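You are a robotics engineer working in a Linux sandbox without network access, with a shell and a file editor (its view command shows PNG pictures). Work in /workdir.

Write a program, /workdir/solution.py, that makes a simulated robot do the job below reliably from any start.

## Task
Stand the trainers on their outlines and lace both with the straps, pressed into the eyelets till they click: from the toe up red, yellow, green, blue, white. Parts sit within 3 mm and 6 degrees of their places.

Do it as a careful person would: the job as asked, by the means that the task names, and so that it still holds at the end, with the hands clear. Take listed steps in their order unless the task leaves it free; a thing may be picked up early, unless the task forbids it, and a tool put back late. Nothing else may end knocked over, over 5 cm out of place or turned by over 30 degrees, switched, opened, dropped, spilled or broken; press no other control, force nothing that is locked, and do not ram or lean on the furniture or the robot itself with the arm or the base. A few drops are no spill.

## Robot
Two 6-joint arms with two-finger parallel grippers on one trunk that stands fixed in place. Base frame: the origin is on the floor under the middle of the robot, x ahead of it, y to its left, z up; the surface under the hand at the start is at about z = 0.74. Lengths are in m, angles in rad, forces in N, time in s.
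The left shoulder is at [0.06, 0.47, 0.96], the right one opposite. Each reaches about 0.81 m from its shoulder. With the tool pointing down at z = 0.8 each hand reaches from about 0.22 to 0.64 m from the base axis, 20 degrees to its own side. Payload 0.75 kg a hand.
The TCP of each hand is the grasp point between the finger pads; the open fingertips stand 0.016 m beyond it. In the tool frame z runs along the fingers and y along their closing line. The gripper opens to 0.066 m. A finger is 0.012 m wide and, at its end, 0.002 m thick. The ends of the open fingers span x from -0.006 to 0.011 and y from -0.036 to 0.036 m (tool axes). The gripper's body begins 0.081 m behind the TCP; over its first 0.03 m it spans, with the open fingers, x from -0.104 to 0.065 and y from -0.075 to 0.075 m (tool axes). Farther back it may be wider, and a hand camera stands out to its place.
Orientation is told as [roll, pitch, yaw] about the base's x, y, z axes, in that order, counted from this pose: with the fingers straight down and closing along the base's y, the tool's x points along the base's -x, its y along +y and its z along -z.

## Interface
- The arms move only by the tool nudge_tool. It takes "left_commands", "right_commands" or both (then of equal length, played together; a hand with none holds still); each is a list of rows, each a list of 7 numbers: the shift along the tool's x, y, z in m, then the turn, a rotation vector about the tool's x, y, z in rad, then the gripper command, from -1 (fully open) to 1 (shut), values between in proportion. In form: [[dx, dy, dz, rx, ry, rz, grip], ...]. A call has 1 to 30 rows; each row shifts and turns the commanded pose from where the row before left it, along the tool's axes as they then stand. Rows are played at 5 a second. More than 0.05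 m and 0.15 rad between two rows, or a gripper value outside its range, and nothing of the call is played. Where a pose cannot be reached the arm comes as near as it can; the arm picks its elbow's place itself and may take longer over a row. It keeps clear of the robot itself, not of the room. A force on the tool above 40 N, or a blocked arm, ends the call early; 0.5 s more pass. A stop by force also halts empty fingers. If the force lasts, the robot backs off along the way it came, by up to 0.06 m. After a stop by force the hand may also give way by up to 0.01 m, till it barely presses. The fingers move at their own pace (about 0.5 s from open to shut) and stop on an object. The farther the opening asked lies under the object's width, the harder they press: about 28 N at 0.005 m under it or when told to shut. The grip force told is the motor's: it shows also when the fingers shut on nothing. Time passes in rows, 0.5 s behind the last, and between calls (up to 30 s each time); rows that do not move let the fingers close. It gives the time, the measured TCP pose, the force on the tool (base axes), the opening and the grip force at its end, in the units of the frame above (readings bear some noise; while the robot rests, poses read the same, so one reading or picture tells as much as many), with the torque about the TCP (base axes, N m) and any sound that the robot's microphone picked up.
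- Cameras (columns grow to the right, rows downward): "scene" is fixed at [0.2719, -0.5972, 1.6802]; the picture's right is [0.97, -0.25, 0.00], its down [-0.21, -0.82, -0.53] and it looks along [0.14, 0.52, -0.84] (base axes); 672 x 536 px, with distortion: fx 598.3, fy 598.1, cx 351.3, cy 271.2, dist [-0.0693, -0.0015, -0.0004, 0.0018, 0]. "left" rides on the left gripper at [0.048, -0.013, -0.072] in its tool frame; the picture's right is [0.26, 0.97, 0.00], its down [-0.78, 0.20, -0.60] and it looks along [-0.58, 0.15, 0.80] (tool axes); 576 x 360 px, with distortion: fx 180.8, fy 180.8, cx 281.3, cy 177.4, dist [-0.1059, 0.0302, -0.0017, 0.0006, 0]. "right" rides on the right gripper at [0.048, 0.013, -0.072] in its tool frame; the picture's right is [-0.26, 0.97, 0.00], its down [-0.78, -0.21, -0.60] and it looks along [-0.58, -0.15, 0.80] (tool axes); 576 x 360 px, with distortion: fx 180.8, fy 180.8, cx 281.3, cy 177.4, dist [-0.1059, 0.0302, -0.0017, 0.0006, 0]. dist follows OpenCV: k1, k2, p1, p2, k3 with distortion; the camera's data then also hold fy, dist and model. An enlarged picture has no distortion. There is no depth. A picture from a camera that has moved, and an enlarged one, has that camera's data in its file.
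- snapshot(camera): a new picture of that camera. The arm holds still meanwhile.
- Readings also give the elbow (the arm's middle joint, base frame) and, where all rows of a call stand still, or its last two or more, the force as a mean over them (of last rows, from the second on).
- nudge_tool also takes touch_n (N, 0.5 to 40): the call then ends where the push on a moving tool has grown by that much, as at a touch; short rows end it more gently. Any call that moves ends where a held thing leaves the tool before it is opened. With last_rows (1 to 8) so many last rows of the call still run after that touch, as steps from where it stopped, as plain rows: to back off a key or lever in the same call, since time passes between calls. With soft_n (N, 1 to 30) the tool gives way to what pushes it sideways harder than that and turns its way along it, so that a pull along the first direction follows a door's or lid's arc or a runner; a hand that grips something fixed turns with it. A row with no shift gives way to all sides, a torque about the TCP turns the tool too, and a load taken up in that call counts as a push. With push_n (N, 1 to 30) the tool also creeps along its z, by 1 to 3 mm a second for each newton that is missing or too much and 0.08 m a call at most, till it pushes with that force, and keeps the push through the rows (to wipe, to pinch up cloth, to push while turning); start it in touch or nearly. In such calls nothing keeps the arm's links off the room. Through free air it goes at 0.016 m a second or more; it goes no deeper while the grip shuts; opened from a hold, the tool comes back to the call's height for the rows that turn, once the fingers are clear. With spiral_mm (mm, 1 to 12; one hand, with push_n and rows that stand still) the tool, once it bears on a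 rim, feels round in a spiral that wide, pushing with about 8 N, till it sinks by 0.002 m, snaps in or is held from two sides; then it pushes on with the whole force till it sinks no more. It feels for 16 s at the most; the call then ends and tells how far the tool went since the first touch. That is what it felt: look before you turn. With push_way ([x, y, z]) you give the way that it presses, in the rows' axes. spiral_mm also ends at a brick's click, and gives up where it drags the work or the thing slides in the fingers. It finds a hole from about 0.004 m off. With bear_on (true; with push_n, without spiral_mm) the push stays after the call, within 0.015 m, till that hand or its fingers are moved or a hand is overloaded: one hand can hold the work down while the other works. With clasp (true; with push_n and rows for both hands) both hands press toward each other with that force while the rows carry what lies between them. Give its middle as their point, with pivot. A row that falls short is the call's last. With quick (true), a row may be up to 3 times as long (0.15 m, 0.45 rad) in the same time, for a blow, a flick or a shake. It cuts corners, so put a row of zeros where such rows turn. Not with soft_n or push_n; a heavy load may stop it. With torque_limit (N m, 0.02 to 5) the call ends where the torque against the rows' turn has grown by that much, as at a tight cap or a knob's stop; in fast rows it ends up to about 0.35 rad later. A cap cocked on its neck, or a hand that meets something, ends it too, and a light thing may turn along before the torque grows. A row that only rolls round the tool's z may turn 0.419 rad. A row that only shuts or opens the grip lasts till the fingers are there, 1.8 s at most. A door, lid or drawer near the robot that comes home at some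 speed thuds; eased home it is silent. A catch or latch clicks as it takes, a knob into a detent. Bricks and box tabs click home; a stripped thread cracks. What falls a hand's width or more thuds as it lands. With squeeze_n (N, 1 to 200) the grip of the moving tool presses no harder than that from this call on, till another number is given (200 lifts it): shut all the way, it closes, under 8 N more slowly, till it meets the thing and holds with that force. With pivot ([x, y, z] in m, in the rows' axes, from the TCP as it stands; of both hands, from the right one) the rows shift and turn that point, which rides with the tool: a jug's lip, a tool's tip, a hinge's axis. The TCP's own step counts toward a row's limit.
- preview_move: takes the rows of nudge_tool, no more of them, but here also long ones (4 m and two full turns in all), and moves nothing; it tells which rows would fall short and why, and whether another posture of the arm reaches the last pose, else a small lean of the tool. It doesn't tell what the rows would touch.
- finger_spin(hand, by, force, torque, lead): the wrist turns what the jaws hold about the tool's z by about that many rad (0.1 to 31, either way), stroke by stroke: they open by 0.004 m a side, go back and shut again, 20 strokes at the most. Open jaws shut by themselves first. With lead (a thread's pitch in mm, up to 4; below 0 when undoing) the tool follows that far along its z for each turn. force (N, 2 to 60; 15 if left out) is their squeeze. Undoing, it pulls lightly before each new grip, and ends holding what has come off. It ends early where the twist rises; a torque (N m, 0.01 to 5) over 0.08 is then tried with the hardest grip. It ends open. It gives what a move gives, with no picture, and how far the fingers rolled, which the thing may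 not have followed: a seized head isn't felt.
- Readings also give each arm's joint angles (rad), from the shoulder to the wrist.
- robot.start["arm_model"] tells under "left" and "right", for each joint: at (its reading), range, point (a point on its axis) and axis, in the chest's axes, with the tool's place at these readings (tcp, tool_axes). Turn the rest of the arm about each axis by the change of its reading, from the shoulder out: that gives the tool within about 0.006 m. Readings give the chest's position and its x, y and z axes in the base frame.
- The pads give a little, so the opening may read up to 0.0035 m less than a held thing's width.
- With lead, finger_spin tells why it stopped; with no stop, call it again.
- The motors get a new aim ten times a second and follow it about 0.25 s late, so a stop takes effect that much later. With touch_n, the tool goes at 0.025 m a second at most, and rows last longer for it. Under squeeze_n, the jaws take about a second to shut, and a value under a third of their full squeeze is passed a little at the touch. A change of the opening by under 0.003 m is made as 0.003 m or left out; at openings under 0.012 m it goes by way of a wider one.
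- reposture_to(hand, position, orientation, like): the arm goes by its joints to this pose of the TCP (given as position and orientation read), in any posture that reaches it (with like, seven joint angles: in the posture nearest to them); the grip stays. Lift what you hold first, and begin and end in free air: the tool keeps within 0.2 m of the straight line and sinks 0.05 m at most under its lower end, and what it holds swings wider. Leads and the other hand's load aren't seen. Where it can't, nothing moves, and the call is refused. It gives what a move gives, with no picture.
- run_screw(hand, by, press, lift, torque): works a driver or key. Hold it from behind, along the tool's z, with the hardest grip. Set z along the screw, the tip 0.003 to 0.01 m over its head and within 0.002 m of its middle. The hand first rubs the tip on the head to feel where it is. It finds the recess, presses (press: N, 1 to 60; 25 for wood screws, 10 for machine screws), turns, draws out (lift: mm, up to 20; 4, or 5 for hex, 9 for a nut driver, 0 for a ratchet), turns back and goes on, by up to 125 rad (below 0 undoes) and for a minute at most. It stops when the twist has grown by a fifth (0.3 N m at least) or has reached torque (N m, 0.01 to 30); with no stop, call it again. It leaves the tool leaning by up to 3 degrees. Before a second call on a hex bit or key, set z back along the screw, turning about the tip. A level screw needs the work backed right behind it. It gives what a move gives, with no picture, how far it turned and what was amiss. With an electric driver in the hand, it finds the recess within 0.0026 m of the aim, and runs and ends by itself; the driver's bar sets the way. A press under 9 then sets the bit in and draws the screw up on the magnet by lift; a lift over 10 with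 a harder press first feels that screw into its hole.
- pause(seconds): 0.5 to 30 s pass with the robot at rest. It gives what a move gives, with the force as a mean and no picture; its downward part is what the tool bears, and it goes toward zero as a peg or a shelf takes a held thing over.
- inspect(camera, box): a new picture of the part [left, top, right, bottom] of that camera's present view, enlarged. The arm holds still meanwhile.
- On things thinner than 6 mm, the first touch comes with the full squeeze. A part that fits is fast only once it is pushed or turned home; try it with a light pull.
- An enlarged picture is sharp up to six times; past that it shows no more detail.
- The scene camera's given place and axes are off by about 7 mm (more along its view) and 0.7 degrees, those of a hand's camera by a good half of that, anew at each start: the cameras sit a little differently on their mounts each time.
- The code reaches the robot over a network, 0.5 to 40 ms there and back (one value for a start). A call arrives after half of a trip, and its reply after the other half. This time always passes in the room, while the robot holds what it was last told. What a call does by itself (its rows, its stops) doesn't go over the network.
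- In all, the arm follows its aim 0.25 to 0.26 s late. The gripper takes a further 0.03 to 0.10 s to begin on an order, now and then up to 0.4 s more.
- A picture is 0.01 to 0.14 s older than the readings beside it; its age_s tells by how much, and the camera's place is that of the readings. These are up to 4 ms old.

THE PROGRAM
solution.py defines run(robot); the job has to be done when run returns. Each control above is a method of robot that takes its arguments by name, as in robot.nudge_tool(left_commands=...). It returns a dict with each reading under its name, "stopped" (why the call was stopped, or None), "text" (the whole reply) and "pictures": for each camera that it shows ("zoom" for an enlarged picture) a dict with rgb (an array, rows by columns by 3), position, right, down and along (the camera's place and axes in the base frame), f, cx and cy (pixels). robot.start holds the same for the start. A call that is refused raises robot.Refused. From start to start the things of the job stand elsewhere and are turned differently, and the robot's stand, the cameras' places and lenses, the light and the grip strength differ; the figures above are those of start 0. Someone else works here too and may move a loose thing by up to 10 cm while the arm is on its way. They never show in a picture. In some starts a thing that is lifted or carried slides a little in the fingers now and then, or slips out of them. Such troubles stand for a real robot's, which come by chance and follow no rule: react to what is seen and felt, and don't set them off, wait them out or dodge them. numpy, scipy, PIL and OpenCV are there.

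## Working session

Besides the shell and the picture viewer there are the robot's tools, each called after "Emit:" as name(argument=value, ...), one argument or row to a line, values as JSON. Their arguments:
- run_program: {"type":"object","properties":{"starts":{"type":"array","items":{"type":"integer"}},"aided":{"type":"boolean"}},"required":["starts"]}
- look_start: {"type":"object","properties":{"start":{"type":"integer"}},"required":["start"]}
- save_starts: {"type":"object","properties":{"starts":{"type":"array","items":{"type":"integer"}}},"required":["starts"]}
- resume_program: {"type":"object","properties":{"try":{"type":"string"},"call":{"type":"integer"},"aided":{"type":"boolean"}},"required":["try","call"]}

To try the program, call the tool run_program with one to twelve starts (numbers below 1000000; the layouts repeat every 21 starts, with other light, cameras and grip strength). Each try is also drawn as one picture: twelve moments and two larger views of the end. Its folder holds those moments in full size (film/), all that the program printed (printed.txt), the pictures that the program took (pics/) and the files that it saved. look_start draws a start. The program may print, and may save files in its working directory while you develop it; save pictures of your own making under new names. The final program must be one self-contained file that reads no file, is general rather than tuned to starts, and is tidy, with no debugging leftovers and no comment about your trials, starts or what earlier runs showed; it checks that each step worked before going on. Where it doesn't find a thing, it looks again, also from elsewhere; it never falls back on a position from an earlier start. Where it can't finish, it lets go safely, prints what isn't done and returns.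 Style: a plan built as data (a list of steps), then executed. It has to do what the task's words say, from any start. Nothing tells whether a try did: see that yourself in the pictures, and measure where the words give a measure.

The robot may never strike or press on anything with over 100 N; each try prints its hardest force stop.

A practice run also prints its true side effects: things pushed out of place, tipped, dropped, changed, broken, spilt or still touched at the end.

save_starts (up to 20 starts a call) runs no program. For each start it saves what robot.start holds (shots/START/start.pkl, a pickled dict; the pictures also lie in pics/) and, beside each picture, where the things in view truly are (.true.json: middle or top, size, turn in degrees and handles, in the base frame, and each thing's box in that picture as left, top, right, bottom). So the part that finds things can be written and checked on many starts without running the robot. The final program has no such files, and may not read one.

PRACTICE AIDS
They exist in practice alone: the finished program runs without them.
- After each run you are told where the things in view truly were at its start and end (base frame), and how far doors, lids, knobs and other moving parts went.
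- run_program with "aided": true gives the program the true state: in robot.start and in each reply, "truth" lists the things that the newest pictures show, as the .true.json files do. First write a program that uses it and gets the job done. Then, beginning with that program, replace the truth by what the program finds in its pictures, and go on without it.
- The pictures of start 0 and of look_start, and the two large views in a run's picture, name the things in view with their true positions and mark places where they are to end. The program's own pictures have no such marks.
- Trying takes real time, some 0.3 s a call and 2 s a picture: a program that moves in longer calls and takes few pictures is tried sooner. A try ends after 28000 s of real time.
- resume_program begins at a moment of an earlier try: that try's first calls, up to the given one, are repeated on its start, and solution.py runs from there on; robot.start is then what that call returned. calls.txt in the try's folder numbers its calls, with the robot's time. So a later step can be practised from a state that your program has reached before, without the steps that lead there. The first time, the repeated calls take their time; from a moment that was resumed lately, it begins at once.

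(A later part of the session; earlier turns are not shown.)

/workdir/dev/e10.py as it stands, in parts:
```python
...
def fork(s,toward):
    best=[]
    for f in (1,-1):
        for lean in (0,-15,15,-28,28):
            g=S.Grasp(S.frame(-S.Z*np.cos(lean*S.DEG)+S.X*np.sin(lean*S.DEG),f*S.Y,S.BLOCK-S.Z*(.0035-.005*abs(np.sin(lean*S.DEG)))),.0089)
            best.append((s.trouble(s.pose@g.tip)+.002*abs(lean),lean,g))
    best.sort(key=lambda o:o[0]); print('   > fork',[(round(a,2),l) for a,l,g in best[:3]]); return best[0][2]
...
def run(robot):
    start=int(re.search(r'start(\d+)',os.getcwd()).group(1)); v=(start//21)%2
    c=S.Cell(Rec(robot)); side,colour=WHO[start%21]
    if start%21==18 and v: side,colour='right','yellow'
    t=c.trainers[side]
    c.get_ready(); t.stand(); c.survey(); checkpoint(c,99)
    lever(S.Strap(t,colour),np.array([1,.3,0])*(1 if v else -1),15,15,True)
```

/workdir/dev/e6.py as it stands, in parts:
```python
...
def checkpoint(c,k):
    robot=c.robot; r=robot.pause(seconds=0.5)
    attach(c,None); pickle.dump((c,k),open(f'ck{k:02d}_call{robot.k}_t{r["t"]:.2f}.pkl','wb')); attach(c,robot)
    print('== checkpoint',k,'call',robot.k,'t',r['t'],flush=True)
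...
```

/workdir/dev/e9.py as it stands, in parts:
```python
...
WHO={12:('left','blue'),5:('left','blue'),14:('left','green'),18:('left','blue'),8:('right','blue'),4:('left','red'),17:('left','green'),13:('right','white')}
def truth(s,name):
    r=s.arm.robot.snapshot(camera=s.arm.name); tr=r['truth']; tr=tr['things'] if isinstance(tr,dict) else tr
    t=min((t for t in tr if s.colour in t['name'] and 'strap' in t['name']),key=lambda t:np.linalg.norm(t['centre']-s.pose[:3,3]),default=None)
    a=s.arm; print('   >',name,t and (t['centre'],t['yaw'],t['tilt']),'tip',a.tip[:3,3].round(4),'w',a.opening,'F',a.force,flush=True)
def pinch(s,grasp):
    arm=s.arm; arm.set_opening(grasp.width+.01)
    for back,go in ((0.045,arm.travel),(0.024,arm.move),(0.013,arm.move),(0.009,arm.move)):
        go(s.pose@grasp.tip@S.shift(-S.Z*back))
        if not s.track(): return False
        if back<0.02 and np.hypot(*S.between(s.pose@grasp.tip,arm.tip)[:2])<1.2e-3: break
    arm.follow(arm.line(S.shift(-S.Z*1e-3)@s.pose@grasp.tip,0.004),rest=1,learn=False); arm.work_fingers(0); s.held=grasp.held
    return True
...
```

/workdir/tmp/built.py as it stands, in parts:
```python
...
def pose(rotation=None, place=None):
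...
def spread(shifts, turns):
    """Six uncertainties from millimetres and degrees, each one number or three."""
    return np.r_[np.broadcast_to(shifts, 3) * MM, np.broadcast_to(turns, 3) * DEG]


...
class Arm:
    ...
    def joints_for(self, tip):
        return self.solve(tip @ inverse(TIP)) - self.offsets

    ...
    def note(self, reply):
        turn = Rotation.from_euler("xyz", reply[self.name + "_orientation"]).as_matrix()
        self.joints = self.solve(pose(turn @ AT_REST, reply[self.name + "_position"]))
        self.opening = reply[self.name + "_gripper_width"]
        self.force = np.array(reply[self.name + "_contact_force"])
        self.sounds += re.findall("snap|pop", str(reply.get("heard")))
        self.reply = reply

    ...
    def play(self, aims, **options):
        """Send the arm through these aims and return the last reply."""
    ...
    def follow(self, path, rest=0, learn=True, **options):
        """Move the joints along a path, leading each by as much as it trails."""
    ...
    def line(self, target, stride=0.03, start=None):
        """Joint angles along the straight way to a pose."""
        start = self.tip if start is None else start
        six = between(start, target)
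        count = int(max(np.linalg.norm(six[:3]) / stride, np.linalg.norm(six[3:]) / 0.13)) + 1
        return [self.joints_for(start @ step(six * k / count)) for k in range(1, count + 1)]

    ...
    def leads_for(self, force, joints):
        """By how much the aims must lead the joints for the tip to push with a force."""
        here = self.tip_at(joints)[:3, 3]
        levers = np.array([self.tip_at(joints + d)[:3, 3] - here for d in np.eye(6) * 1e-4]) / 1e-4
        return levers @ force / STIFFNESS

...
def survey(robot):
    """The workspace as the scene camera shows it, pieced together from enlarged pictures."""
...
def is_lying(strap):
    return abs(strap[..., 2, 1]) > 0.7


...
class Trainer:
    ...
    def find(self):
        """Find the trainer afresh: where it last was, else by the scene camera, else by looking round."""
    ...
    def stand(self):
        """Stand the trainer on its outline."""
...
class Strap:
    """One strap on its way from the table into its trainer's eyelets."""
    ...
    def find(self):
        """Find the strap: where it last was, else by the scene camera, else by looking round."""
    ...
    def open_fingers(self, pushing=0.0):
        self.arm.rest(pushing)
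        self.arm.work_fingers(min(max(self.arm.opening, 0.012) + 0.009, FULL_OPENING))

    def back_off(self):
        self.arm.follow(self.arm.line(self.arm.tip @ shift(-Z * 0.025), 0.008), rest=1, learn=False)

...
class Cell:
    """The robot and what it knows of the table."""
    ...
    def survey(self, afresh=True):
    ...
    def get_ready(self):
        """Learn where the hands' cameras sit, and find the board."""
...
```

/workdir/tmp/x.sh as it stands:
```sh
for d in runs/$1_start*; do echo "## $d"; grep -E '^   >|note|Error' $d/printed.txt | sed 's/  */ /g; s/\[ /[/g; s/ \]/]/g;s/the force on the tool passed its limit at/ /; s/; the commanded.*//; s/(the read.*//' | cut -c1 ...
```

Emit:
run_program(
  starts=[5,26,14,35,18,39,8,29],
  aided=true,
)

```text
start 5: the program ran to its end; ended at 91 s after 100 calls; force stops 5, the hardest at 50 N; side effects: none; picture: runs/031_start5/film.png
truly, at the start (base frame, m): washed left trainer middle [0.592, -0.227, 0.801], turned 90.0 degrees; washed right trainer middle [0.588, 0.183, 0.801], turned 90.0 degrees; red lace strap middle [0.68, -0.34, 0.744], turned -115.0 degrees; yellow lace strap middle [0.605, -0.363, 0.757], turned -90.0 degrees; green lace strap middle [0.385, -0.236, 0.744], turned -45.0 degrees; blue lace strap middle [0.512, -0.359, 0.758], turned -96.0 degrees; white lace strap middle [0.485, -0.363, 0.757], turned -90.0 degrees; yellow lace strap middle [0.388, 0.356, 0.744], turned -154.0 degrees; green lace strap middle [0.623, 0.379, 0.744], turned -180.0 degrees; blue lace strap middle [0.352, 0.25, 0.744], turned 124.0 degrees; white lace strap middle [0.525, 0.303, 0.757], turned -90.0 degrees; tongue of the washed left trainer middle [0.593, -0.229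, 0.828], turned to -0.0 degrees (shut 0.0, open 50.0); cartridge cap middle [0.6, -0.457, 0.753], turned -90.0 degrees; pleated air filter middle [0.435, -0.53, 0.75], turned -90.0 degrees; filter grille middle [0.518, -0.53, 0.747], turned -90.0 degrees; shoe nozzle middle [0.613, -0.534, 0.774], turned -110.0 degrees
truly, at the end (base frame, m): washed left trainer middle [0.558, -0.097, 0.813], turned 90.0 degrees; washed right trainer middle [0.588, 0.183, 0.801], turned 90.0 degrees; red lace strap middle [0.68, -0.34, 0.744], turned -115.0 degrees; yellow lace strap middle [0.605, -0.363, 0.757], turned -90.0 degrees; green lace strap middle [0.385, -0.236, 0.744], turned -45.0 degrees; blue lace strap middle [0.508, -0.359, 0.76], turned -94.0 degrees; white lace strap middle [0.485, -0.363, 0.757], turned -90.0 degrees; yellow lace strap middle [0.388, 0.356, 0.744], turned -154.0 degrees; green lace strap middle [0.623, 0.379, 0.744], turned -180.0 degrees; blue lace strap middle [0.352, 0.25, 0.744], turned 124.0 degrees; white lace strap middle [0.525, 0.303, 0.757], turned -90.0 degrees; cartridge cap middle [0.6, -0.457, 0.753], turned -90.0 degrees; filter grille middle [0.518, -0.53, 0.747], turned -90.0 degrees; pleated air filter middle [0.435, -0.53, 0.75], turned -90.0 degrees; shoe nozzle middle [0.613, -0.534, 0.774], turned -110.0 degrees; scent cartridge middle [0.685, -0.46, 0.765], turned -90.0 degrees
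truly, parts that move: tongue of the washed left trainer turns from 0 (shut) to 50 (open) degrees: -0 at the start, -0 to -0 on the way, -0 at the end; tongue of the washed right trainer turns from 0 (shut) to 50 (open) degrees: -0 at the start, -0 to -0 on the way, -0 at the end

start 26: the program ran to its end; ended at 91 s after 96 calls; force stops 5, the hardest at 48 N; side effects: none; picture: runs/031_start26/film.png
truly, at the start (base frame, m): washed left trainer middle [0.592, -0.227, 0.801], turned 90.0 degrees; washed right trainer middle [0.588, 0.183, 0.801], turned 90.0 degrees; red lace strap middle [0.68, -0.34, 0.744], turned -115.0 degrees; yellow lace strap middle [0.605, -0.363, 0.757], turned -90.0 degrees; green lace strap middle [0.385, -0.236, 0.744], turned -45.0 degrees; blue lace strap middle [0.512, -0.359, 0.758], turned -96.0 degrees; white lace strap middle [0.485, -0.363, 0.757], turned -90.0 degrees; red lace strap middle [0.666, 0.317, 0.744], turned -172.0 degrees; yellow lace strap middle [0.388, 0.356, 0.744], turned -154.0 degrees; green lace strap middle [0.623, 0.379, 0.744], turned -180.0 degrees; blue lace strap middle [0.352, 0.25, 0.744], turned 124.0 degrees; white lace strap middle [0.525, 0.303, 0.757], turned -90.0 degrees; tongue of the washed left trainer middle [0.593, -0.229, 0.828], turned to -0.0 degrees (shut 0.0, open 50.0); pleated air filter middle [0.435, -0.53, 0.75], turned -90.0 degrees; cartridge cap middle [0.6, -0.457, 0.753], turned -90.0 degrees; filter grille middle [0.518, -0.53, 0.747], turned -90.0 degrees
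truly, at the end (base frame, m): washed left trainer middle [0.561, -0.097, 0.813], turned 90.0 degrees; washed right trainer middle [0.588, 0.183, 0.801], turned 90.0 degrees; red lace strap middle [0.68, -0.34, 0.744], turned -115.0 degrees; yellow lace strap middle [0.605, -0.363, 0.757], turned -90.0 degrees; green lace strap middle [0.385, -0.236, 0.744], turned -45.0 degrees; blue lace strap middle [0.514, -0.359, 0.759], turned -96.0 degrees; white lace strap middle [0.485, -0.363, 0.757], turned -90.0 degrees; red lace strap middle [0.666, 0.317, 0.744], turned -172.0 degrees; yellow lace strap middle [0.388, 0.356, 0.744], turned -154.0 degrees; green lace strap middle [0.623, 0.379, 0.744], turned -180.0 degrees; blue lace strap middle [0.352, 0.25, 0.744], turned 124.0 degrees; white lace strap middle [0.525, 0.303, 0.757], turned -90.0 degrees; cartridge cap middle [0.6, -0.457, 0.753], turned -90.0 degrees; filter grille middle [0.518, -0.53, 0.747], turned -90.0 degrees; scent cartridge middle [0.685, -0.46, 0.765], turned -90.0 degrees; shoe nozzle middle [0.613, -0.534, 0.774], turned -110.0 degrees
truly, parts that move: tongue of the washed left trainer turns from 0 (shut) to 50 (open) degrees: -0 at the start, -0 to -0 on the way, -0 at the end; tongue of the washed right trainer turns from 0 (shut) to 50 (open) degrees: -0 at the start, -0 to -0 on the way, -0 at the end

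start 14: the program ran to its end; ended at 98 s after 100 calls; force stops 5, the hardest at 54 N; side effects: none; picture: runs/031_start14/film.png
truly, at the start (base frame, m): washed left trainer middle [0.558, -0.249, 0.801], turned 88.0 degrees; washed right trainer middle [0.586, 0.191, 0.801], turned 91.0 degrees; red lace strap middle [0.525, -0.363, 0.757], turned -90.0 degrees; yellow lace strap middle [0.605, -0.363, 0.757], turned -90.0 degrees; green lace strap middle [0.487, -0.361, 0.758], turned 119.0 degrees; blue lace strap middle [0.69, -0.392, 0.744], turned 66.0 degrees; white lace strap middle [0.334, -0.233, 0.744], turned 56.0 degrees; yellow lace strap middle [0.267, 0.18, 0.744], turned 51.0 degrees; green lace strap middle [0.634, 0.395, 0.744], turned 1.0 degrees; blue lace strap middle [0.332, 0.034, 0.744], turned -90.0 degrees; white lace strap middle [0.525, 0.303, 0.757], turned -90.0 degrees; tongue of the washed right trainer middle [0.588, 0.192, 0.828], turned to -0.0 degrees (shut 0.0, open 50.0); tongue of the washed left trainer middle [0.56, -0.251, 0.828], turned to -0.0 degrees (shut 0.0, open 50.0); blue foam bottle middle [0.53, 0.415, 0.793], turned -90.0 degrees
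truly, at the end (base frame, m): washed left trainer middle [0.562, -0.096, 0.813], turned 90.0 degrees; washed right trainer middle [0.586, 0.191, 0.801], turned 91.0 degrees; red lace strap middle [0.525, -0.363, 0.757], turned -90.0 degrees; yellow lace strap middle [0.605, -0.363, 0.757], turned -90.0 degrees; green lace strap middle [0.488, -0.36, 0.76], turned 117.0 degrees; blue lace strap middle [0.69, -0.392, 0.744], turned 66.0 degrees; white lace strap middle [0.334, -0.233, 0.744], turned 56.0 degrees; yellow lace strap middle [0.267, 0.18, 0.744], turned 51.0 degrees; green lace strap middle [0.634, 0.395, 0.744], turned 1.0 degrees; blue lace strap middle [0.332, 0.034, 0.744], turned -90.0 degrees; white lace strap middle [0.525, 0.303, 0.757], turned -90.0 degrees; pleated air filter middle [0.435, -0.53, 0.75], turned -90.0 degrees; filter grille middle [0.518, -0.53, 0.747], turned -90.0 degrees; cartridge cap middle [0.6, -0.457, 0.753], turned -90.0 degrees; shoe nozzle middle [0.613, -0.534, 0.774], turned -110.0 degrees; scent cartridge middle [0.685, -0.46, 0.765], turned -90.0 degrees
truly, parts that move: tongue of the washed right trainer turns from 0 (shut) to 50 (open) degrees: -0 at the start, -0 to -0 on the way, -0 at the end; tongue of the washed left trainer turns from 0 (shut) to 50 (open) degrees: -0 at the start, -0 to -0 on the way, -0 at the end

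start 35: the program ran to its end; ended at 92 s after 92 calls; force stops 5, the hardest at 54 N; side effects: none; picture: runs/031_start35/film.png
truly, at the start (base frame, m): washed left trainer middle [0.558, -0.249, 0.801], turned 88.0 degrees; washed right trainer middle [0.586, 0.191, 0.801], turned 91.0 degrees; red lace strap middle [0.525, -0.363, 0.757], turned -90.0 degrees; yellow lace strap middle [0.605, -0.363, 0.757], turned -90.0 degrees; green lace strap middle [0.487, -0.361, 0.758], turned 119.0 degrees; blue lace strap middle [0.69, -0.392, 0.744], turned 66.0 degrees; white lace strap middle [0.334, -0.233, 0.744], turned 56.0 degrees; yellow lace strap middle [0.267, 0.18, 0.744], turned 51.0 degrees; green lace strap middle [0.634, 0.395, 0.744], turned 1.0 degrees; blue lace strap middle [0.332, 0.034, 0.744], turned -90.0 degrees; white lace strap middle [0.525, 0.303, 0.757], turned -90.0 degrees; tongue of the washed right trainer middle [0.588, 0.192, 0.828], turned to -0.0 degrees (shut 0.0, open 50.0); tongue of the washed left trainer middle [0.56, -0.251, 0.828], turned to -0.0 degrees (shut 0.0, open 50.0); blue foam bottle middle [0.53, 0.415, 0.793], turned -90.0 degrees
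truly, at the end (base frame, m): washed left trainer middle [0.562, -0.096, 0.813], turned 90.0 degrees; washed right trainer middle [0.586, 0.191, 0.801], turned 91.0 degrees; red lace strap middle [0.525, -0.363, 0.757], turned -90.0 degrees; yellow lace strap middle [0.605, -0.363, 0.757], turned -90.0 degrees; green lace strap middle [0.484, -0.361, 0.759], turned 119.0 degrees; blue lace strap middle [0.69, -0.392, 0.744], turned 66.0 degrees; white lace strap middle [0.334, -0.233, 0.744], turned 56.0 degrees; yellow lace strap middle [0.267, 0.18, 0.744], turned 51.0 degrees; green lace strap middle [0.634, 0.395, 0.744], turned 1.0 degrees; blue lace strap middle [0.332, 0.034, 0.744], turned -90.0 degrees; white lace strap middle [0.525, 0.303, 0.757], turned -90.0 degrees; cartridge cap middle [0.6, -0.457, 0.753], turned -90.0 degrees; filter grille middle [0.518, -0.53, 0.747], turned -90.0 degrees; pleated air filter middle [0.435, -0.53, 0.75], turned -90.0 degrees; shoe nozzle middle [0.613, -0.534, 0.774], turned -110.0 degrees; scent cartridge middle [0.685, -0.46, 0.765], turned -90.0 degrees
truly, parts that move: tongue of the washed right trainer turns from 0 (shut) to 50 (open) degrees: -0 at the start, -0 to -0 on the way, -0 at the end; tongue of the washed left trainer turns from 0 (shut) to 50 (open) degrees: -0 at the start, -0 to -0 on the way, -0 at the end

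start 18: the program ran to its end; ended at 86 s after 94 calls; force stops 5, the hardest at 47 N; side effects: none; picture: runs/031_start18/film.png
truly, at the start (base frame, m): washed left trainer middle [0.568, -0.237, 0.801], turned 92.0 degrees; washed right trainer middle [0.594, 0.177, 0.801], turned 96.0 degrees; red lace strap middle [0.279, -0.251, 0.744], turned -65.0 degrees; yellow lace strap middle [0.696, -0.338, 0.744], turned 18.0 degrees; green lace strap middle [0.377, -0.248, 0.744], turned -79.0 degrees; blue lace strap middle [0.445, -0.361, 0.758], turned -108.0 degrees; white lace strap middle [0.295, -0.332, 0.744], turned 142.0 degrees; red lace strap middle [0.731, 0.298, 0.744], turned -63.0 degrees; yellow lace strap middle [0.47, 0.304, 0.758], turned 76.0 degrees; green lace strap middle [0.615, 0.422, 0.744], turned -57.0 degrees; blue lace strap middle [0.301, 0.287, 0.744], turned -145.0 degrees; white lace strap middle [0.274, 0.208, 0.744], turned -27.0 degrees; tongue of the washed left trainer middle [0.57, -0.239, 0.828], turned to -0.0 degrees (shut 0.0, open 50.0); tongue of the washed right trainer middle [0.596, 0.178, 0.828], turned to -0.0 degrees (shut 0.0, open 50.0); blue foam bottle middle [0.53, 0.415, 0.793], turned -90.0 degrees; pleated air filter middle [0.435, -0.53, 0.75], turned -90.0 degrees
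truly, at the end (base frame, m): washed left trainer middle [0.56, -0.096, 0.813], turned 90.0 degrees; washed right trainer middle [0.594, 0.177, 0.801], turned 96.0 degrees; red lace strap middle [0.279, -0.251, 0.744], turned -65.0 degrees; yellow lace strap middle [0.696, -0.338, 0.744], turned 18.0 degrees; green lace strap middle [0.377, -0.248, 0.744], turned -79.0 degrees; blue lace strap middle [0.445, -0.361, 0.758], turned -107.0 degrees; white lace strap middle [0.295, -0.332, 0.744], turned 142.0 degrees; red lace strap middle [0.731, 0.298, 0.744], turned -63.0 degrees; yellow lace strap middle [0.47, 0.304, 0.758], turned 76.0 degrees; green lace strap middle [0.615, 0.422, 0.744], turned -57.0 degrees; blue lace strap middle [0.301, 0.287, 0.744], turned -145.0 degrees; white lace strap middle [0.274, 0.208, 0.744], turned -27.0 degrees; pleated air filter middle [0.435, -0.53, 0.75], turned -90.0 degrees; filter grille middle [0.518, -0.53, 0.747], turned -90.0 degrees; cartridge cap middle [0.6, -0.457, 0.753], turned -90.0 degrees; shoe nozzle middle [0.613, -0.534, 0.774], turned -110.0 degrees
truly, parts that move: tongue of the washed left trainer turns from 0 (shut) to 50 (open) degrees: -0 at the start, -0 to -0 on the way, -0 at the end; tongue of the washed right trainer turns from 0 (shut) to 50 (open) degrees: -0 at the start, -0 to -0 on the way, -0 at the end

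start 39: the program ran to its end; ended at 95 s after 98 calls; force stops 5, the hardest at 51 N; side effects: none; picture: runs/031_start39/film.png
truly, at the start (base frame, m): washed left trainer middle [0.568, -0.238, 0.801], turned 92.0 degrees; washed right trainer middle [0.594, 0.177, 0.801], turned 96.0 degrees; red lace strap middle [0.279, -0.251, 0.744], turned -65.0 degrees; yellow lace strap middle [0.696, -0.338, 0.744], turned 18.0 degrees; green lace strap middle [0.377, -0.248, 0.744], turned -79.0 degrees; blue lace strap middle [0.445, -0.361, 0.758], turned -108.0 degrees; white lace strap middle [0.295, -0.332, 0.744], turned 142.0 degrees; red lace strap middle [0.731, 0.298, 0.744], turned -63.0 degrees; yellow lace strap middle [0.47, 0.304, 0.758], turned 76.0 degrees; green lace strap middle [0.616, 0.422, 0.744], turned -57.0 degrees; blue lace strap middle [0.301, 0.287, 0.744], turned -145.0 degrees; white lace strap middle [0.274, 0.208, 0.744], turned -27.0 degrees; tongue of the washed left trainer middle [0.57, -0.24, 0.828], turned to -0.0 degrees (shut 0.0, open 50.0); tongue of the washed right trainer middle [0.596, 0.178, 0.828], turned to -0.0 degrees (shut 0.0, open 50.0); blue foam bottle middle [0.53, 0.415, 0.793], turned -90.0 degrees; pleated air filter middle [0.435, -0.53, 0.75], turned -90.0 degrees
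truly, at the end (base frame, m): washed left trainer middle [0.568, -0.238, 0.801], turned 92.0 degrees; washed right trainer middle [0.559, 0.036, 0.813], turned 90.0 degrees; red lace strap middle [0.279, -0.251, 0.744], turned -65.0 degrees; yellow lace strap middle [0.696, -0.338, 0.744], turned 18.0 degrees; green lace strap middle [0.377, -0.248, 0.744], turned -79.0 degrees; blue lace strap middle [0.445, -0.361, 0.758], turned -108.0 degrees; white lace strap middle [0.295, -0.332, 0.744], turned 142.0 degrees; red lace strap middle [0.731, 0.298, 0.744], turned -63.0 degrees; yellow lace strap middle [0.472, 0.304, 0.759], turned 77.0 degrees; blue lace strap middle [0.301, 0.287, 0.744], turned -145.0 degrees; white lace strap middle [0.274, 0.208, 0.744], turned -27.0 degrees; blue foam bottle middle [0.53, 0.415, 0.793], turned -90.0 degrees; green foam bottle middle [0.53, 0.505, 0.793], turned -90.0 degrees; tongue of the washed right trainer middle [0.561, 0.037, 0.84], turned to -0.0 degrees (shut 0.0, open 50.0); blue pump collar middle [0.477, 0.603, 0.754], turned -90.0 degrees; pump head middle [0.4, 0.598, 0.751], turned -90.0 degrees
truly, parts that move: tongue of the washed left trainer turns from 0 (shut) to 50 (open) degrees: -0 at the start, -0 to -0 on the way, -0 at the end; tongue of the washed right trainer turns from 0 (shut) to 50 (open) degrees: -0 at the start, -0 to -0 on the way, -0 at the end

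start 8: the program ran to its end; ended at 96 s after 102 calls; force stops 5, the hardest at 50 N; side effects: tr blue right does not stay where it was left; picture: runs/031_start8/film.png
truly, at the start (base frame, m): washed left trainer middle [0.575, -0.244, 0.801], turned 93.0 degrees; washed right trainer middle [0.56, 0.186, 0.801], turned 90.0 degrees; yellow lace strap middle [0.605, -0.363, 0.757], turned -90.0 degrees; green lace strap middle [0.445, -0.363, 0.757], turned -90.0 degrees; blue lace strap middle [0.295, -0.263, 0.744], turned 7.0 degrees; white lace strap middle [0.332, -0.173, 0.744], turned 120.0 degrees; red lace strap middle [0.302, 0.11, 0.744], turned -96.0 degrees; yellow lace strap middle [0.351, 0.099, 0.744], turned -88.0 degrees; green lace strap middle [0.68, 0.296, 0.744], turned -154.0 degrees; blue lace strap middle [0.469, 0.275, 0.757], turned -172.0 degrees; white lace strap middle [0.325, 0.299, 0.744], turned 130.0 degrees; tongue of the washed right trainer middle [0.562, 0.187, 0.828], turned to -0.0 degrees (shut 0.0, open 50.0); tongue of the washed left trainer middle [0.577, -0.246, 0.828], turned to -0.0 degrees (shut 0.0, open 50.0); blue foam bottle middle [0.53, 0.415, 0.793], turned -90.0 degrees
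truly, at the end (base frame, m): washed left trainer middle [0.575, -0.244, 0.801], turned 93.0 degrees; washed right trainer middle [0.562, 0.038, 0.813], turned 91.0 degrees; green lace strap middle [0.445, -0.363, 0.757], turned -90.0 degrees; blue lace strap middle [0.295, -0.263, 0.744], turned 7.0 degrees; white lace strap middle [0.332, -0.173, 0.744], turned 120.0 degrees; red lace strap middle [0.302, 0.11, 0.744], turned -96.0 degrees; yellow lace strap middle [0.351, 0.099, 0.744], turned -88.0 degrees; green lace strap middle [0.68, 0.296, 0.744], turned -154.0 degrees; blue lace strap middle [0.471, 0.263, 0.763], turned 162.0 degrees; white lace strap middle [0.325, 0.299, 0.744], turned 130.0 degrees; blue foam bottle middle [0.53, 0.415, 0.793], turned -90.0 degrees; tongue of the washed right trainer middle [0.563, 0.039, 0.84], turned to -0.0 degrees (shut 0.0, open 50.0); green foam bottle middle [0.53, 0.505, 0.793], turned -90.0 degrees; blue pump collar middle [0.477, 0.603, 0.754], turned -90.0 degrees; pump head middle [0.4, 0.598, 0.751], turned -90.0 degrees; foam pump middle [0.565, 0.642, 0.806], turned -90.0 degrees
truly, parts that move: tongue of the washed right trainer turns from 0 (shut) to 50 (open) degrees: -0 at the start, -0 to -0 on the way, -0 at the end; tongue of the washed left trainer turns from 0 (shut) to 50 (open) degrees: -0 at the start, -0 to -0 on the way, -0 at the end

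start 29: the program ran to its end; ended at 107 s after 109 calls; force stops 4, the hardest at 40 N; side effects: tr blue right does not stay where it was left; picture: runs/031_start29/film.png
truly, at the start (base frame, m): washed left trainer middle [0.575, -0.244, 0.801], turned 93.0 degrees; washed right trainer middle [0.56, 0.186, 0.801], turned 90.0 degrees; red lace strap middle [0.716, -0.356, 0.744], turned 4.0 degrees; yellow lace strap middle [0.605, -0.363, 0.757], turned -90.0 degrees; green lace strap middle [0.445, -0.363, 0.757], turned -90.0 degrees; blue lace strap middle [0.294, -0.264, 0.744], turned 7.0 degrees; white lace strap middle [0.332, -0.173, 0.744], turned 120.0 degrees; red lace strap middle [0.302, 0.11, 0.744], turned -96.0 degrees; yellow lace strap middle [0.351, 0.099, 0.744], turned -88.0 degrees; green lace strap middle [0.68, 0.296, 0.744], turned -154.0 degrees; blue lace strap middle [0.469, 0.275, 0.757], turned -172.0 degrees; white lace strap middle [0.326, 0.298, 0.744], turned 130.0 degrees; tongue of the washed right trainer middle [0.562, 0.187, 0.828], turned to -0.0 degrees (shut 0.0, open 50.0); tongue of the washed left trainer middle [0.576, -0.246, 0.828], turned to -0.0 degrees (shut 0.0, open 50.0)
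truly, at the end (base frame, m): washed left trainer middle [0.575, -0.244, 0.801], turned 93.0 degrees; washed right trainer middle [0.559, 0.036, 0.813], turned 90.0 degrees; red lace strap middle [0.716, -0.356, 0.744], turned 4.0 degrees; yellow lace strap middle [0.605, -0.363, 0.757], turned -90.0 degrees; green lace strap middle [0.445, -0.363, 0.757], turned -90.0 degrees; blue lace strap middle [0.294, -0.264, 0.744], turned 7.0 degrees; white lace strap middle [0.332, -0.173, 0.744], turned 120.0 degrees; red lace strap middle [0.302, 0.11, 0.744], turned -96.0 degrees; yellow lace strap middle [0.351, 0.099, 0.744], turned -88.0 degrees; green lace strap middle [0.68, 0.296, 0.744], turned -154.0 degrees; blue lace strap middle [0.478, 0.292, 0.771], turned 150.0 degrees; white lace strap middle [0.326, 0.298, 0.744], turned 130.0 degrees; blue foam bottle middle [0.53, 0.415, 0.793], turned -90.0 degrees; green foam bottle middle [0.53, 0.505, 0.793], turned -90.0 degrees; tongue of the washed right trainer middle [0.561, 0.037, 0.84], turned to -0.0 degrees (shut 0.0, open 50.0); blue pump collar middle [0.477, 0.603, 0.754], turned -90.0 degrees
truly, parts that move: tongue of the washed right trainer turns from 0 (shut) to 50 (open) degrees: -0 at the start, -0 to -0 on the way, -0 at the end; tongue of the washed left trainer turns from 0 (shut) to 50 (open) degrees: -0 at the start, -0 to -0 on the way, -0 at the end
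```

```bash
cd /workdir && bash tmp/x.sh 031 | grep -v "note" | cut -c1-140
```

```text
## runs/031_start14
 > fork [(np.float64(0.0), 0), (np.float64(0.0), 0), (np.float64(0.03), -15)]
 > pinched way[-0.9 -0.5 0.2] ([0.487, -0.361, 0.758], 119.0, 1) tip [0.496 -0.3643 0.7595] w 0.0084 F [1.3 0.7 2.1]
 > rolled ([0.488, -0.361, 0.758], 119.0, 3) tip [0.4992 -0.3661 0.7569] w 0.0098 F [31.2 5.6 -21.1]
 > push20 ([0.488, -0.361, 0.759], 118.0, 5) tip [0.5006 -0.3686 0.7595] w 0.0101 F [3.2 -0.3 -1.2]
 > push30 ([0.488, -0.361, 0.759], 118.0, 7) tip [0.5022 -0.3717 0.76] w 0.0098 F [4.3 0.1 0.]
 > stopped in row 3 (right hand):   47 N 
 > push40 ([0.488, -0.361, 0.76], 119.0, 8) tip [0.5011 -0.3727 0.7678] w 0.0089 F [-11.1 -2. 10.4]
 > stopped in row 3 (right hand):   54 N 
 > push50 ([0.488, -0.361, 0.76], 118.0, 9) tip [0.5027 -0.3769 0.7683] w 0.0086 F [0.6 1.1 -0.2]
 > stopped in row 3 (right hand):   46 N 
 > push60 ([0.488, -0.36, 0.76], 117.0, 10) tip [0.4417 -0.3942 0.7539] w 0.0 F [-4.9 -0.4 -0.2]
 > stopped in row 8 (right hand):   45 N 
 > end ([0.488, -0.36, 0.76], 117.0, 10) tip [0.4417 -0.3982 0.7816] w 0.0211 F [12.1 2.8 -10.4]
## runs/031_start18
 > fork [(np.float64(0.0), 0), (np.float64(0.0), 0), (np.float64(0.03), -15)]
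 > pinched way[-0.9 0.3 0.2] ([0.445, -0.361, 0.758], -108.0, 0) tip [0.4493 -0.3549 0.7612] w 0.0079 F [-11.7 -4.1 6.2]
 > rolled ([0.445, -0.361, 0.758], -107.0, 3) tip [0.4495 -0.3549 0.7618] w 0.0097 F [11.8 4.3 -6.2]
 > push20 ([0.445, -0.361, 0.758], -107.0, 3) tip [0.4484 -0.3549 0.7646] w 0.009 F [-1.5 0.8 1.9]
 > push30 ([0.445, -0.361, 0.758], -107.0, 3) tip [0.4477 -0.3554 0.7671] w 0.0083 F [-2.7 -0.7 0.1]
 > stopped in row 3 (right hand):   40 N 
 > push40 ([0.444, -0.361, 0.758], -107.0, 4) tip [0.4471 -0.3553 0.7682] w 0.0079 F [1.6 0. -2.5]
 > stopped in row 3 (right hand):   47 N 
 > push50 ([0.444, -0.361, 0.758], -107.0, 4) tip [0.4408 -0.356 0.7676] w 0.0 F [-9.8 -3.8 0.8]
 > stopped in row 3 (right hand):   42 N 
 > end ([0.445, -0.361, 0.758], -107.0, 1) tip [0.4337 -0.3526 0.7715] w 0.0209 F [-2.1 0.1 5.7]
## runs/031_start26
 > fork [(np.float64(0.0), 0), (np.float64(0.0), 0), (np.float64(0.03), -15)]
 > pinched way[1. -0.1 0.3] ([0.512, -0.359, 0.758], -96.0, 1) tip [0.5068 -0.3634 0.7603] w 0.0078 F [-1.6 -2.5 4.9]
 > rolled ([0.512, -0.359, 0.758], -96.0, 5) tip [0.5072 -0.3635 0.7608] w 0.0088 F [-15.3 -3.8 3.8]
 > push20 ([0.513, -0.359, 0.758], -96.0, 9) tip [0.5084 -0.3637 0.7616] w 0.0083 F [5.2 1.9 1.9]
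 > push30 ([0.513, -0.359, 0.758], -96.0, 12) tip [0.5092 -0.3636 0.7619] w 0.0078 F [8.5 2.3 1.8]
 > stopped in row 3 (right hand):   47 N 
 > push40 ([0.514, -0.359, 0.759], -96.0, 13) tip [0.5097 -0.3636 0.7622] w 0.0078 F [3. 0.5 2.]
 > stopped in row 3 (right hand):   47 N 
 > push50 ([0.514, -0.359, 0.759], -96.0, 14) tip [0.5101 -0.3635 0.762] w 0.0081 F [-0.8 -0.7 2.3]
 > stopped in row 3 (right hand):   48 N 
 > push60 ([0.514, -0.359, 0.759], -96.0, 14) tip [0.5105 -0.3635 0.7621] w 0.0081 F [6.2 0.9 3.2]
 > stopped in row 3 (right hand):   48 N 
 > end ([0.514, -0.359, 0.759], -96.0, 13) tip [0.514 -0.3636 0.7853] w 0.0208 F [-1.7 -0.1 -8.4]
## runs/031_start29
 > fork [(np.float64(0.0), 0), (np.float64(0.0), 0), (np.float64(0.03), -15)]
 > pinched way[-0.2 1. 0.3] ([0.469, 0.275, 0.757], -172.0, 0) tip [0.4823 0.2883 0.754] w 0.0088 F [6.1 -2.9 -9.4]
 > rolled ([0.469, 0.275, 0.758], -172.0, 1) tip [0.4811 0.286 0.7561] w 0.0109 F [13.2 -9.7 -13.5]
 > push20 ([0.47, 0.275, 0.759], -172.0, 3) tip [0.4753 0.2847 0.7559] w 0.0099 F [-3.5 -1.4 -0.5]
 > push30 ([0.471, 0.275, 0.76], -172.0, 6) tip [0.4725 0.2841 0.7556] w 0.0087 F [-4.5 0.9 5.5]
 > stopped in row 5 (left hand):   40 N 
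 > push40 None ([0.473, 0.28, 0.767], 179.0, 17) tip [0.4787 0.2894 0.7586] w 0.0083 F [-6.6 -2.3 -6.2]
 > push50 ([0.475, 0.287, 0.768], 163.0, 22) tip [0.4784 0.3002 0.7616] w 0.0097 F [-7.8 -3.6 6.9]
 > stopped in row 4 (left hand):   40 N 
 > push60 ([0.475, 0.285, 0.769], 166.0, 23) tip [0.4781 0.2984 0.7624] w 0.0082 F [-6.9 -4. 1.9]
 > stopped in row 3 (left hand):   40 N 
 > end ([0.478, 0.292, 0.771], 150.0, 28) tip [0.4821 0.3166 0.7867] w 0.0213 F [13.5 -4.6 -7.1]
## runs/031_start35
 > fork [(np.float64(0.0), 0), (np.float64(0.0), 0), (np.float64(0.03), -15)]
 > pinched way[0.8 0.5 0.3] ([0.487, -0.361, 0.758], 119.0, 0) tip [0.4944 -0.3647 0.7618] w 0.008 F [-5. -2.3 5.4]
 > rolled ([0.487, -0.361, 0.758], 119.0, 1) tip [0.4926 -0.3634 0.7633] w 0.0093 F [-18.7 -4.4 7.2]
 > push20 ([0.486, -0.361, 0.758], 119.0, 3) tip [0.491 -0.3614 0.7617] w 0.0096 F [-1.2 0.4 3.8]
 > push30 ([0.486, -0.361, 0.758], 119.0, 3) tip [0.4897 -0.36 0.7615] w 0.0096 F [-5.8 -1.1 3.]
 > stopped in row 3 (right hand):   46 N 
 > push40 ([0.485, -0.361, 0.758], 119.0, 4) tip [0.4887 -0.3588 0.7612] w 0.0096 F [1.3 0.9 2.9]
 > stopped in row 3 (right hand):   46 N 
 > push50 ([0.485, -0.361, 0.759], 119.0, 4) tip [0.4879 -0.3578 0.7611] w 0.0096 F [-1.5 0.5 3.2]
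 > stopped in row 3 (right hand):   53 N 
 > push60 ([0.485, -0.361, 0.759], 119.0, 5) tip [0.487 -0.3566 0.7601] w 0.0093 F [2. -0.4 -1.9]
 > stopped in row 3 (right hand):   47 N 
 > end ([0.484, -0.361, 0.759], 119.0, 6) tip [0.4906 -0.3525 0.7839] w 0.0211 F [-1.5 -0.3 -8.8]
## runs/031_start39
 > fork [(np.float64(0.03), 15), (np.float64(0.06), 28), (np.float64(0.06), 28)]
 > pinched way[0.9 -0.2 0.3] ([0.47, 0.304, 0.758], 76.0, 0) tip [0.4571 0.2969 0.7599] w 0.0081 F [5.4 -6.4 6.7]
 > rolled ([0.47, 0.304, 0.758], 77.0, 2) tip [0.4557 0.2965 0.7593] w 0.0098 F [-18.7 7.8 3.9]
 > push20 ([0.471, 0.304, 0.758], 77.0, 4) tip [0.456 0.2949 0.7595] w 0.0095 F [9.3 -7.3 2.1]
 > push30 ([0.471, 0.304, 0.758], 77.0, 5) tip [0.4562 0.2938 0.7597] w 0.0092 F [4.3 -3.6 1.5]
 > stopped in row 3 (left hand):   47 N 
 > push40 ([0.471, 0.304, 0.758], 77.0, 6) tip [0.4564 0.2929 0.76] w 0.009 F [6.2 -4.9 1.3]
 > stopped in row 3 (left hand):   51 N 
 > push50 ([0.471, 0.304, 0.759], 77.0, 8) tip [0.4568 0.2918 0.7608] w 0.0087 F [-5.2 3. -1.1]
 > stopped in row 3 (left hand):   45 N 
 > push60 ([0.472, 0.304, 0.759], 77.0, 9) tip [0.4569 0.291 0.7615] w 0.0084 F [7.8 -7. 2.7]
 > stopped in row 3 (left hand):   50 N 
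 > end ([0.472, 0.304, 0.759], 77.0, 9) tip [0.4638 0.2868 0.7875] w 0.0213 F [-2.6 2.6 -7.8]
## runs/031_start5
 > fork [(np.float64(0.0), 0), (np.float64(0.0), 0), (np.float64(0.03), -15)]
 > pinched way[-1. 0.1 0.2] ([0.512, -0.359, 0.758], -96.0, 1) tip [0.5083 -0.3626 0.762] w 0.0078 F [2.1 1.7 7.]
 > rolled ([0.511, -0.359, 0.758], -96.0, 6) tip [0.5079 -0.3621 0.7627] w 0.009 F [17.3 5.9 -10.]
 > push20 ([0.51, -0.359, 0.758], -96.0, 13) tip [0.5061 -0.3611 0.7638] w 0.008 F [4.9 2.5 0.]
 > push30 ([0.51, -0.359, 0.759], -95.0, 15) tip [0.5051 -0.361 0.7644] w 0.0078 F [3.5 1.8 -0.2]
 > stopped in row 3 (right hand):   46 N 
 > push40 ([0.51, -0.359, 0.759], -95.0, 18) tip [0.5041 -0.361 0.765] w 0.0078 F [2.5 0.7 0.]
 > stopped in row 3 (right hand):   47 N 
 > push50 ([0.509, -0.359, 0.759], -95.0, 22) tip [0.5021 -0.3611 0.7673] w 0.0078 F [0.2 -7.2 7.3]
 > stopped in row 3 (right hand):   47 N 
 > push60 ([0.508, -0.359, 0.759], -94.0, 26) tip [0.4855 -0.361 0.7688] w 0.0 F [-9.4 -1.5 4.7]
 > stopped in row 3 (right hand):   50 N 
 > end ([0.508, -0.359, 0.76], -94.0, 25) tip [0.5079 -0.3606 0.7974] w 0.0209 F [14.3 4.4 -8.1]
## runs/031_start8
 > fork [(np.float64(0.0), 0), (np.float64(0.0), 0), (np.float64(0.03), -15)]
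 > pinched way[0.2 -1. 0.3] ([0.469, 0.275, 0.757], -172.0, 0) tip [0.4806 0.29 0.7545] w 0.009 F [-3.5 2.3 -0.1]
 > rolled ([0.469, 0.275, 0.758], -172.0, 0) tip [0.4805 0.2919 0.7563] w 0.0109 F [-14. 9.5 11.4]
 > push20 ([0.468, 0.275, 0.758], -172.0, 1) tip [0.4842 0.2929 0.7563] w 0.0107 F [-3.3 2.6 0.9]
 > push30 ([0.468, 0.275, 0.759], -172.0, 3) tip [0.487 0.2933 0.7561] w 0.0105 F [3.9 -0.6 1.9]
 > stopped in row 3 (left hand):   40 N 
 > push40 ([0.467, 0.275, 0.76], -172.0, 4) tip [0.4895 0.2939 0.756] w 0.0103 F [9.5 -4.7 -5.4]
 > stopped in row 3 (left hand):   50 N 
 > push50 ([0.467, 0.275, 0.761], -172.0, 6) tip [0.4898 0.2944 0.7558] w 0.0092 F [4.4 -2. 1.1]
 > stopped in row 3 (left hand):   43 N 
 > push60 ([0.466, 0.265, 0.764], 169.0, 11) tip [0.4912 0.2804 0.7566] w 0.0113 F [7.5 3.1 0.6]
 > stopped in row 4 (left hand):   44 N 
 > end ([0.471, 0.263, 0.763], 162.0, 12) tip [0.49 0.2676 0.7805] w 0.021 F [-3.4 1.7 -7.9]
```

```bash
cd /workdir && cat > dev/e11.py <<'E'
"""stuck straps: sustained roll"""
from e10 import *
def tr(s):
    r=s.arm.robot.snapshot(camera=s.arm.name); t=r['truth']; t=t['things'] if isinstance(t,dict) else t
    return min((t for t in t if s.colour in t['name'] and 'strap' in t['name']),key=lambda t:np.linalg.norm(t['centre']-s.pose[:3,3]),default=None)
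def fr(picture,colour,guess,reach=2.5e-3):
    doubt=S.spread([5,6,5],[1.5,8,1.5]) if S.is_lying(guess) else S.spread([5,5,6],[15,6,8])
    return S.Fit(picture,S.STRAPS[colour],colour,guess,doubt,reach)
S.fit_resting=fr
def lever(s,toward,ahead,reading):
    arm=s.arm
    for _ in range(3):
        s.find()
        if S.is_lying(s.pose): return True
        g=fork(s,toward)
        if pinch(s,g): break
    side=np.sign(s.pose[:3,1]@toward); truth(s,'pinched'); t0=tr(s)['tilt']; tip0=arm.tip; f=0.
    for k in range(16):
        t=tr(s); roll=min(t['tilt']+ahead,56)-t0
        turn=lambda a:s.pose[:3,:3]@S.rot(-S.X*side*a*S.DEG)
        way=turn(t['tilt']-t0+3)[:,1]*side
        want=S.pose(turn(roll)@s.pose[:3,:3].T@tip0[:3,:3],arm.tip[:3,3])
        if k==0: arm.follow(arm.line(want,.004),rest=1,learn=False); continue
        if reading: f=float(np.clip(f+np.clip((reading-np.linalg.norm(arm.force))*.5,-6,6),0,40))
        p=arm.tip[:3,3]
        r=arm.play([arm.joints_for(want)+arm.lag[:,0]+arm.leads_for(way*f,arm.joints)]*2)
        if r['stopped']: f*=.7
        else: arm.note(arm.robot.pause(seconds=6))
        truth(s,f'k{k} f{f:.0f} {bool(r["stopped"])}')
        if np.linalg.norm(arm.tip[:3,3]-p)>.012 or arm.opening<.005: break
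    s.open_fingers(); s.back_off(); truth(s,'end')
@guarded
def run(robot):
    start=int(re.search(r'start(\d+)',os.getcwd()).group(1)); v=(start//21)%2
    c=S.Cell(Rec(robot)); side,colour=WHO[start%21]
    t=c.trainers[side]
    c.get_ready(); t.stand(); c.survey(); checkpoint(c,99)
    lever(S.Strap(t,colour),np.array([-1,-.3,0]),22,35*v)
E
cat > solution.py <<'E'
import sys; sys.path.insert(0,'/workdir/dev'); import e11
def run(robot): e11.run(robot)
E
python3 -c "import sys; sys.path.insert(0,'dev'); import e11"
```

```text
(no output)
```

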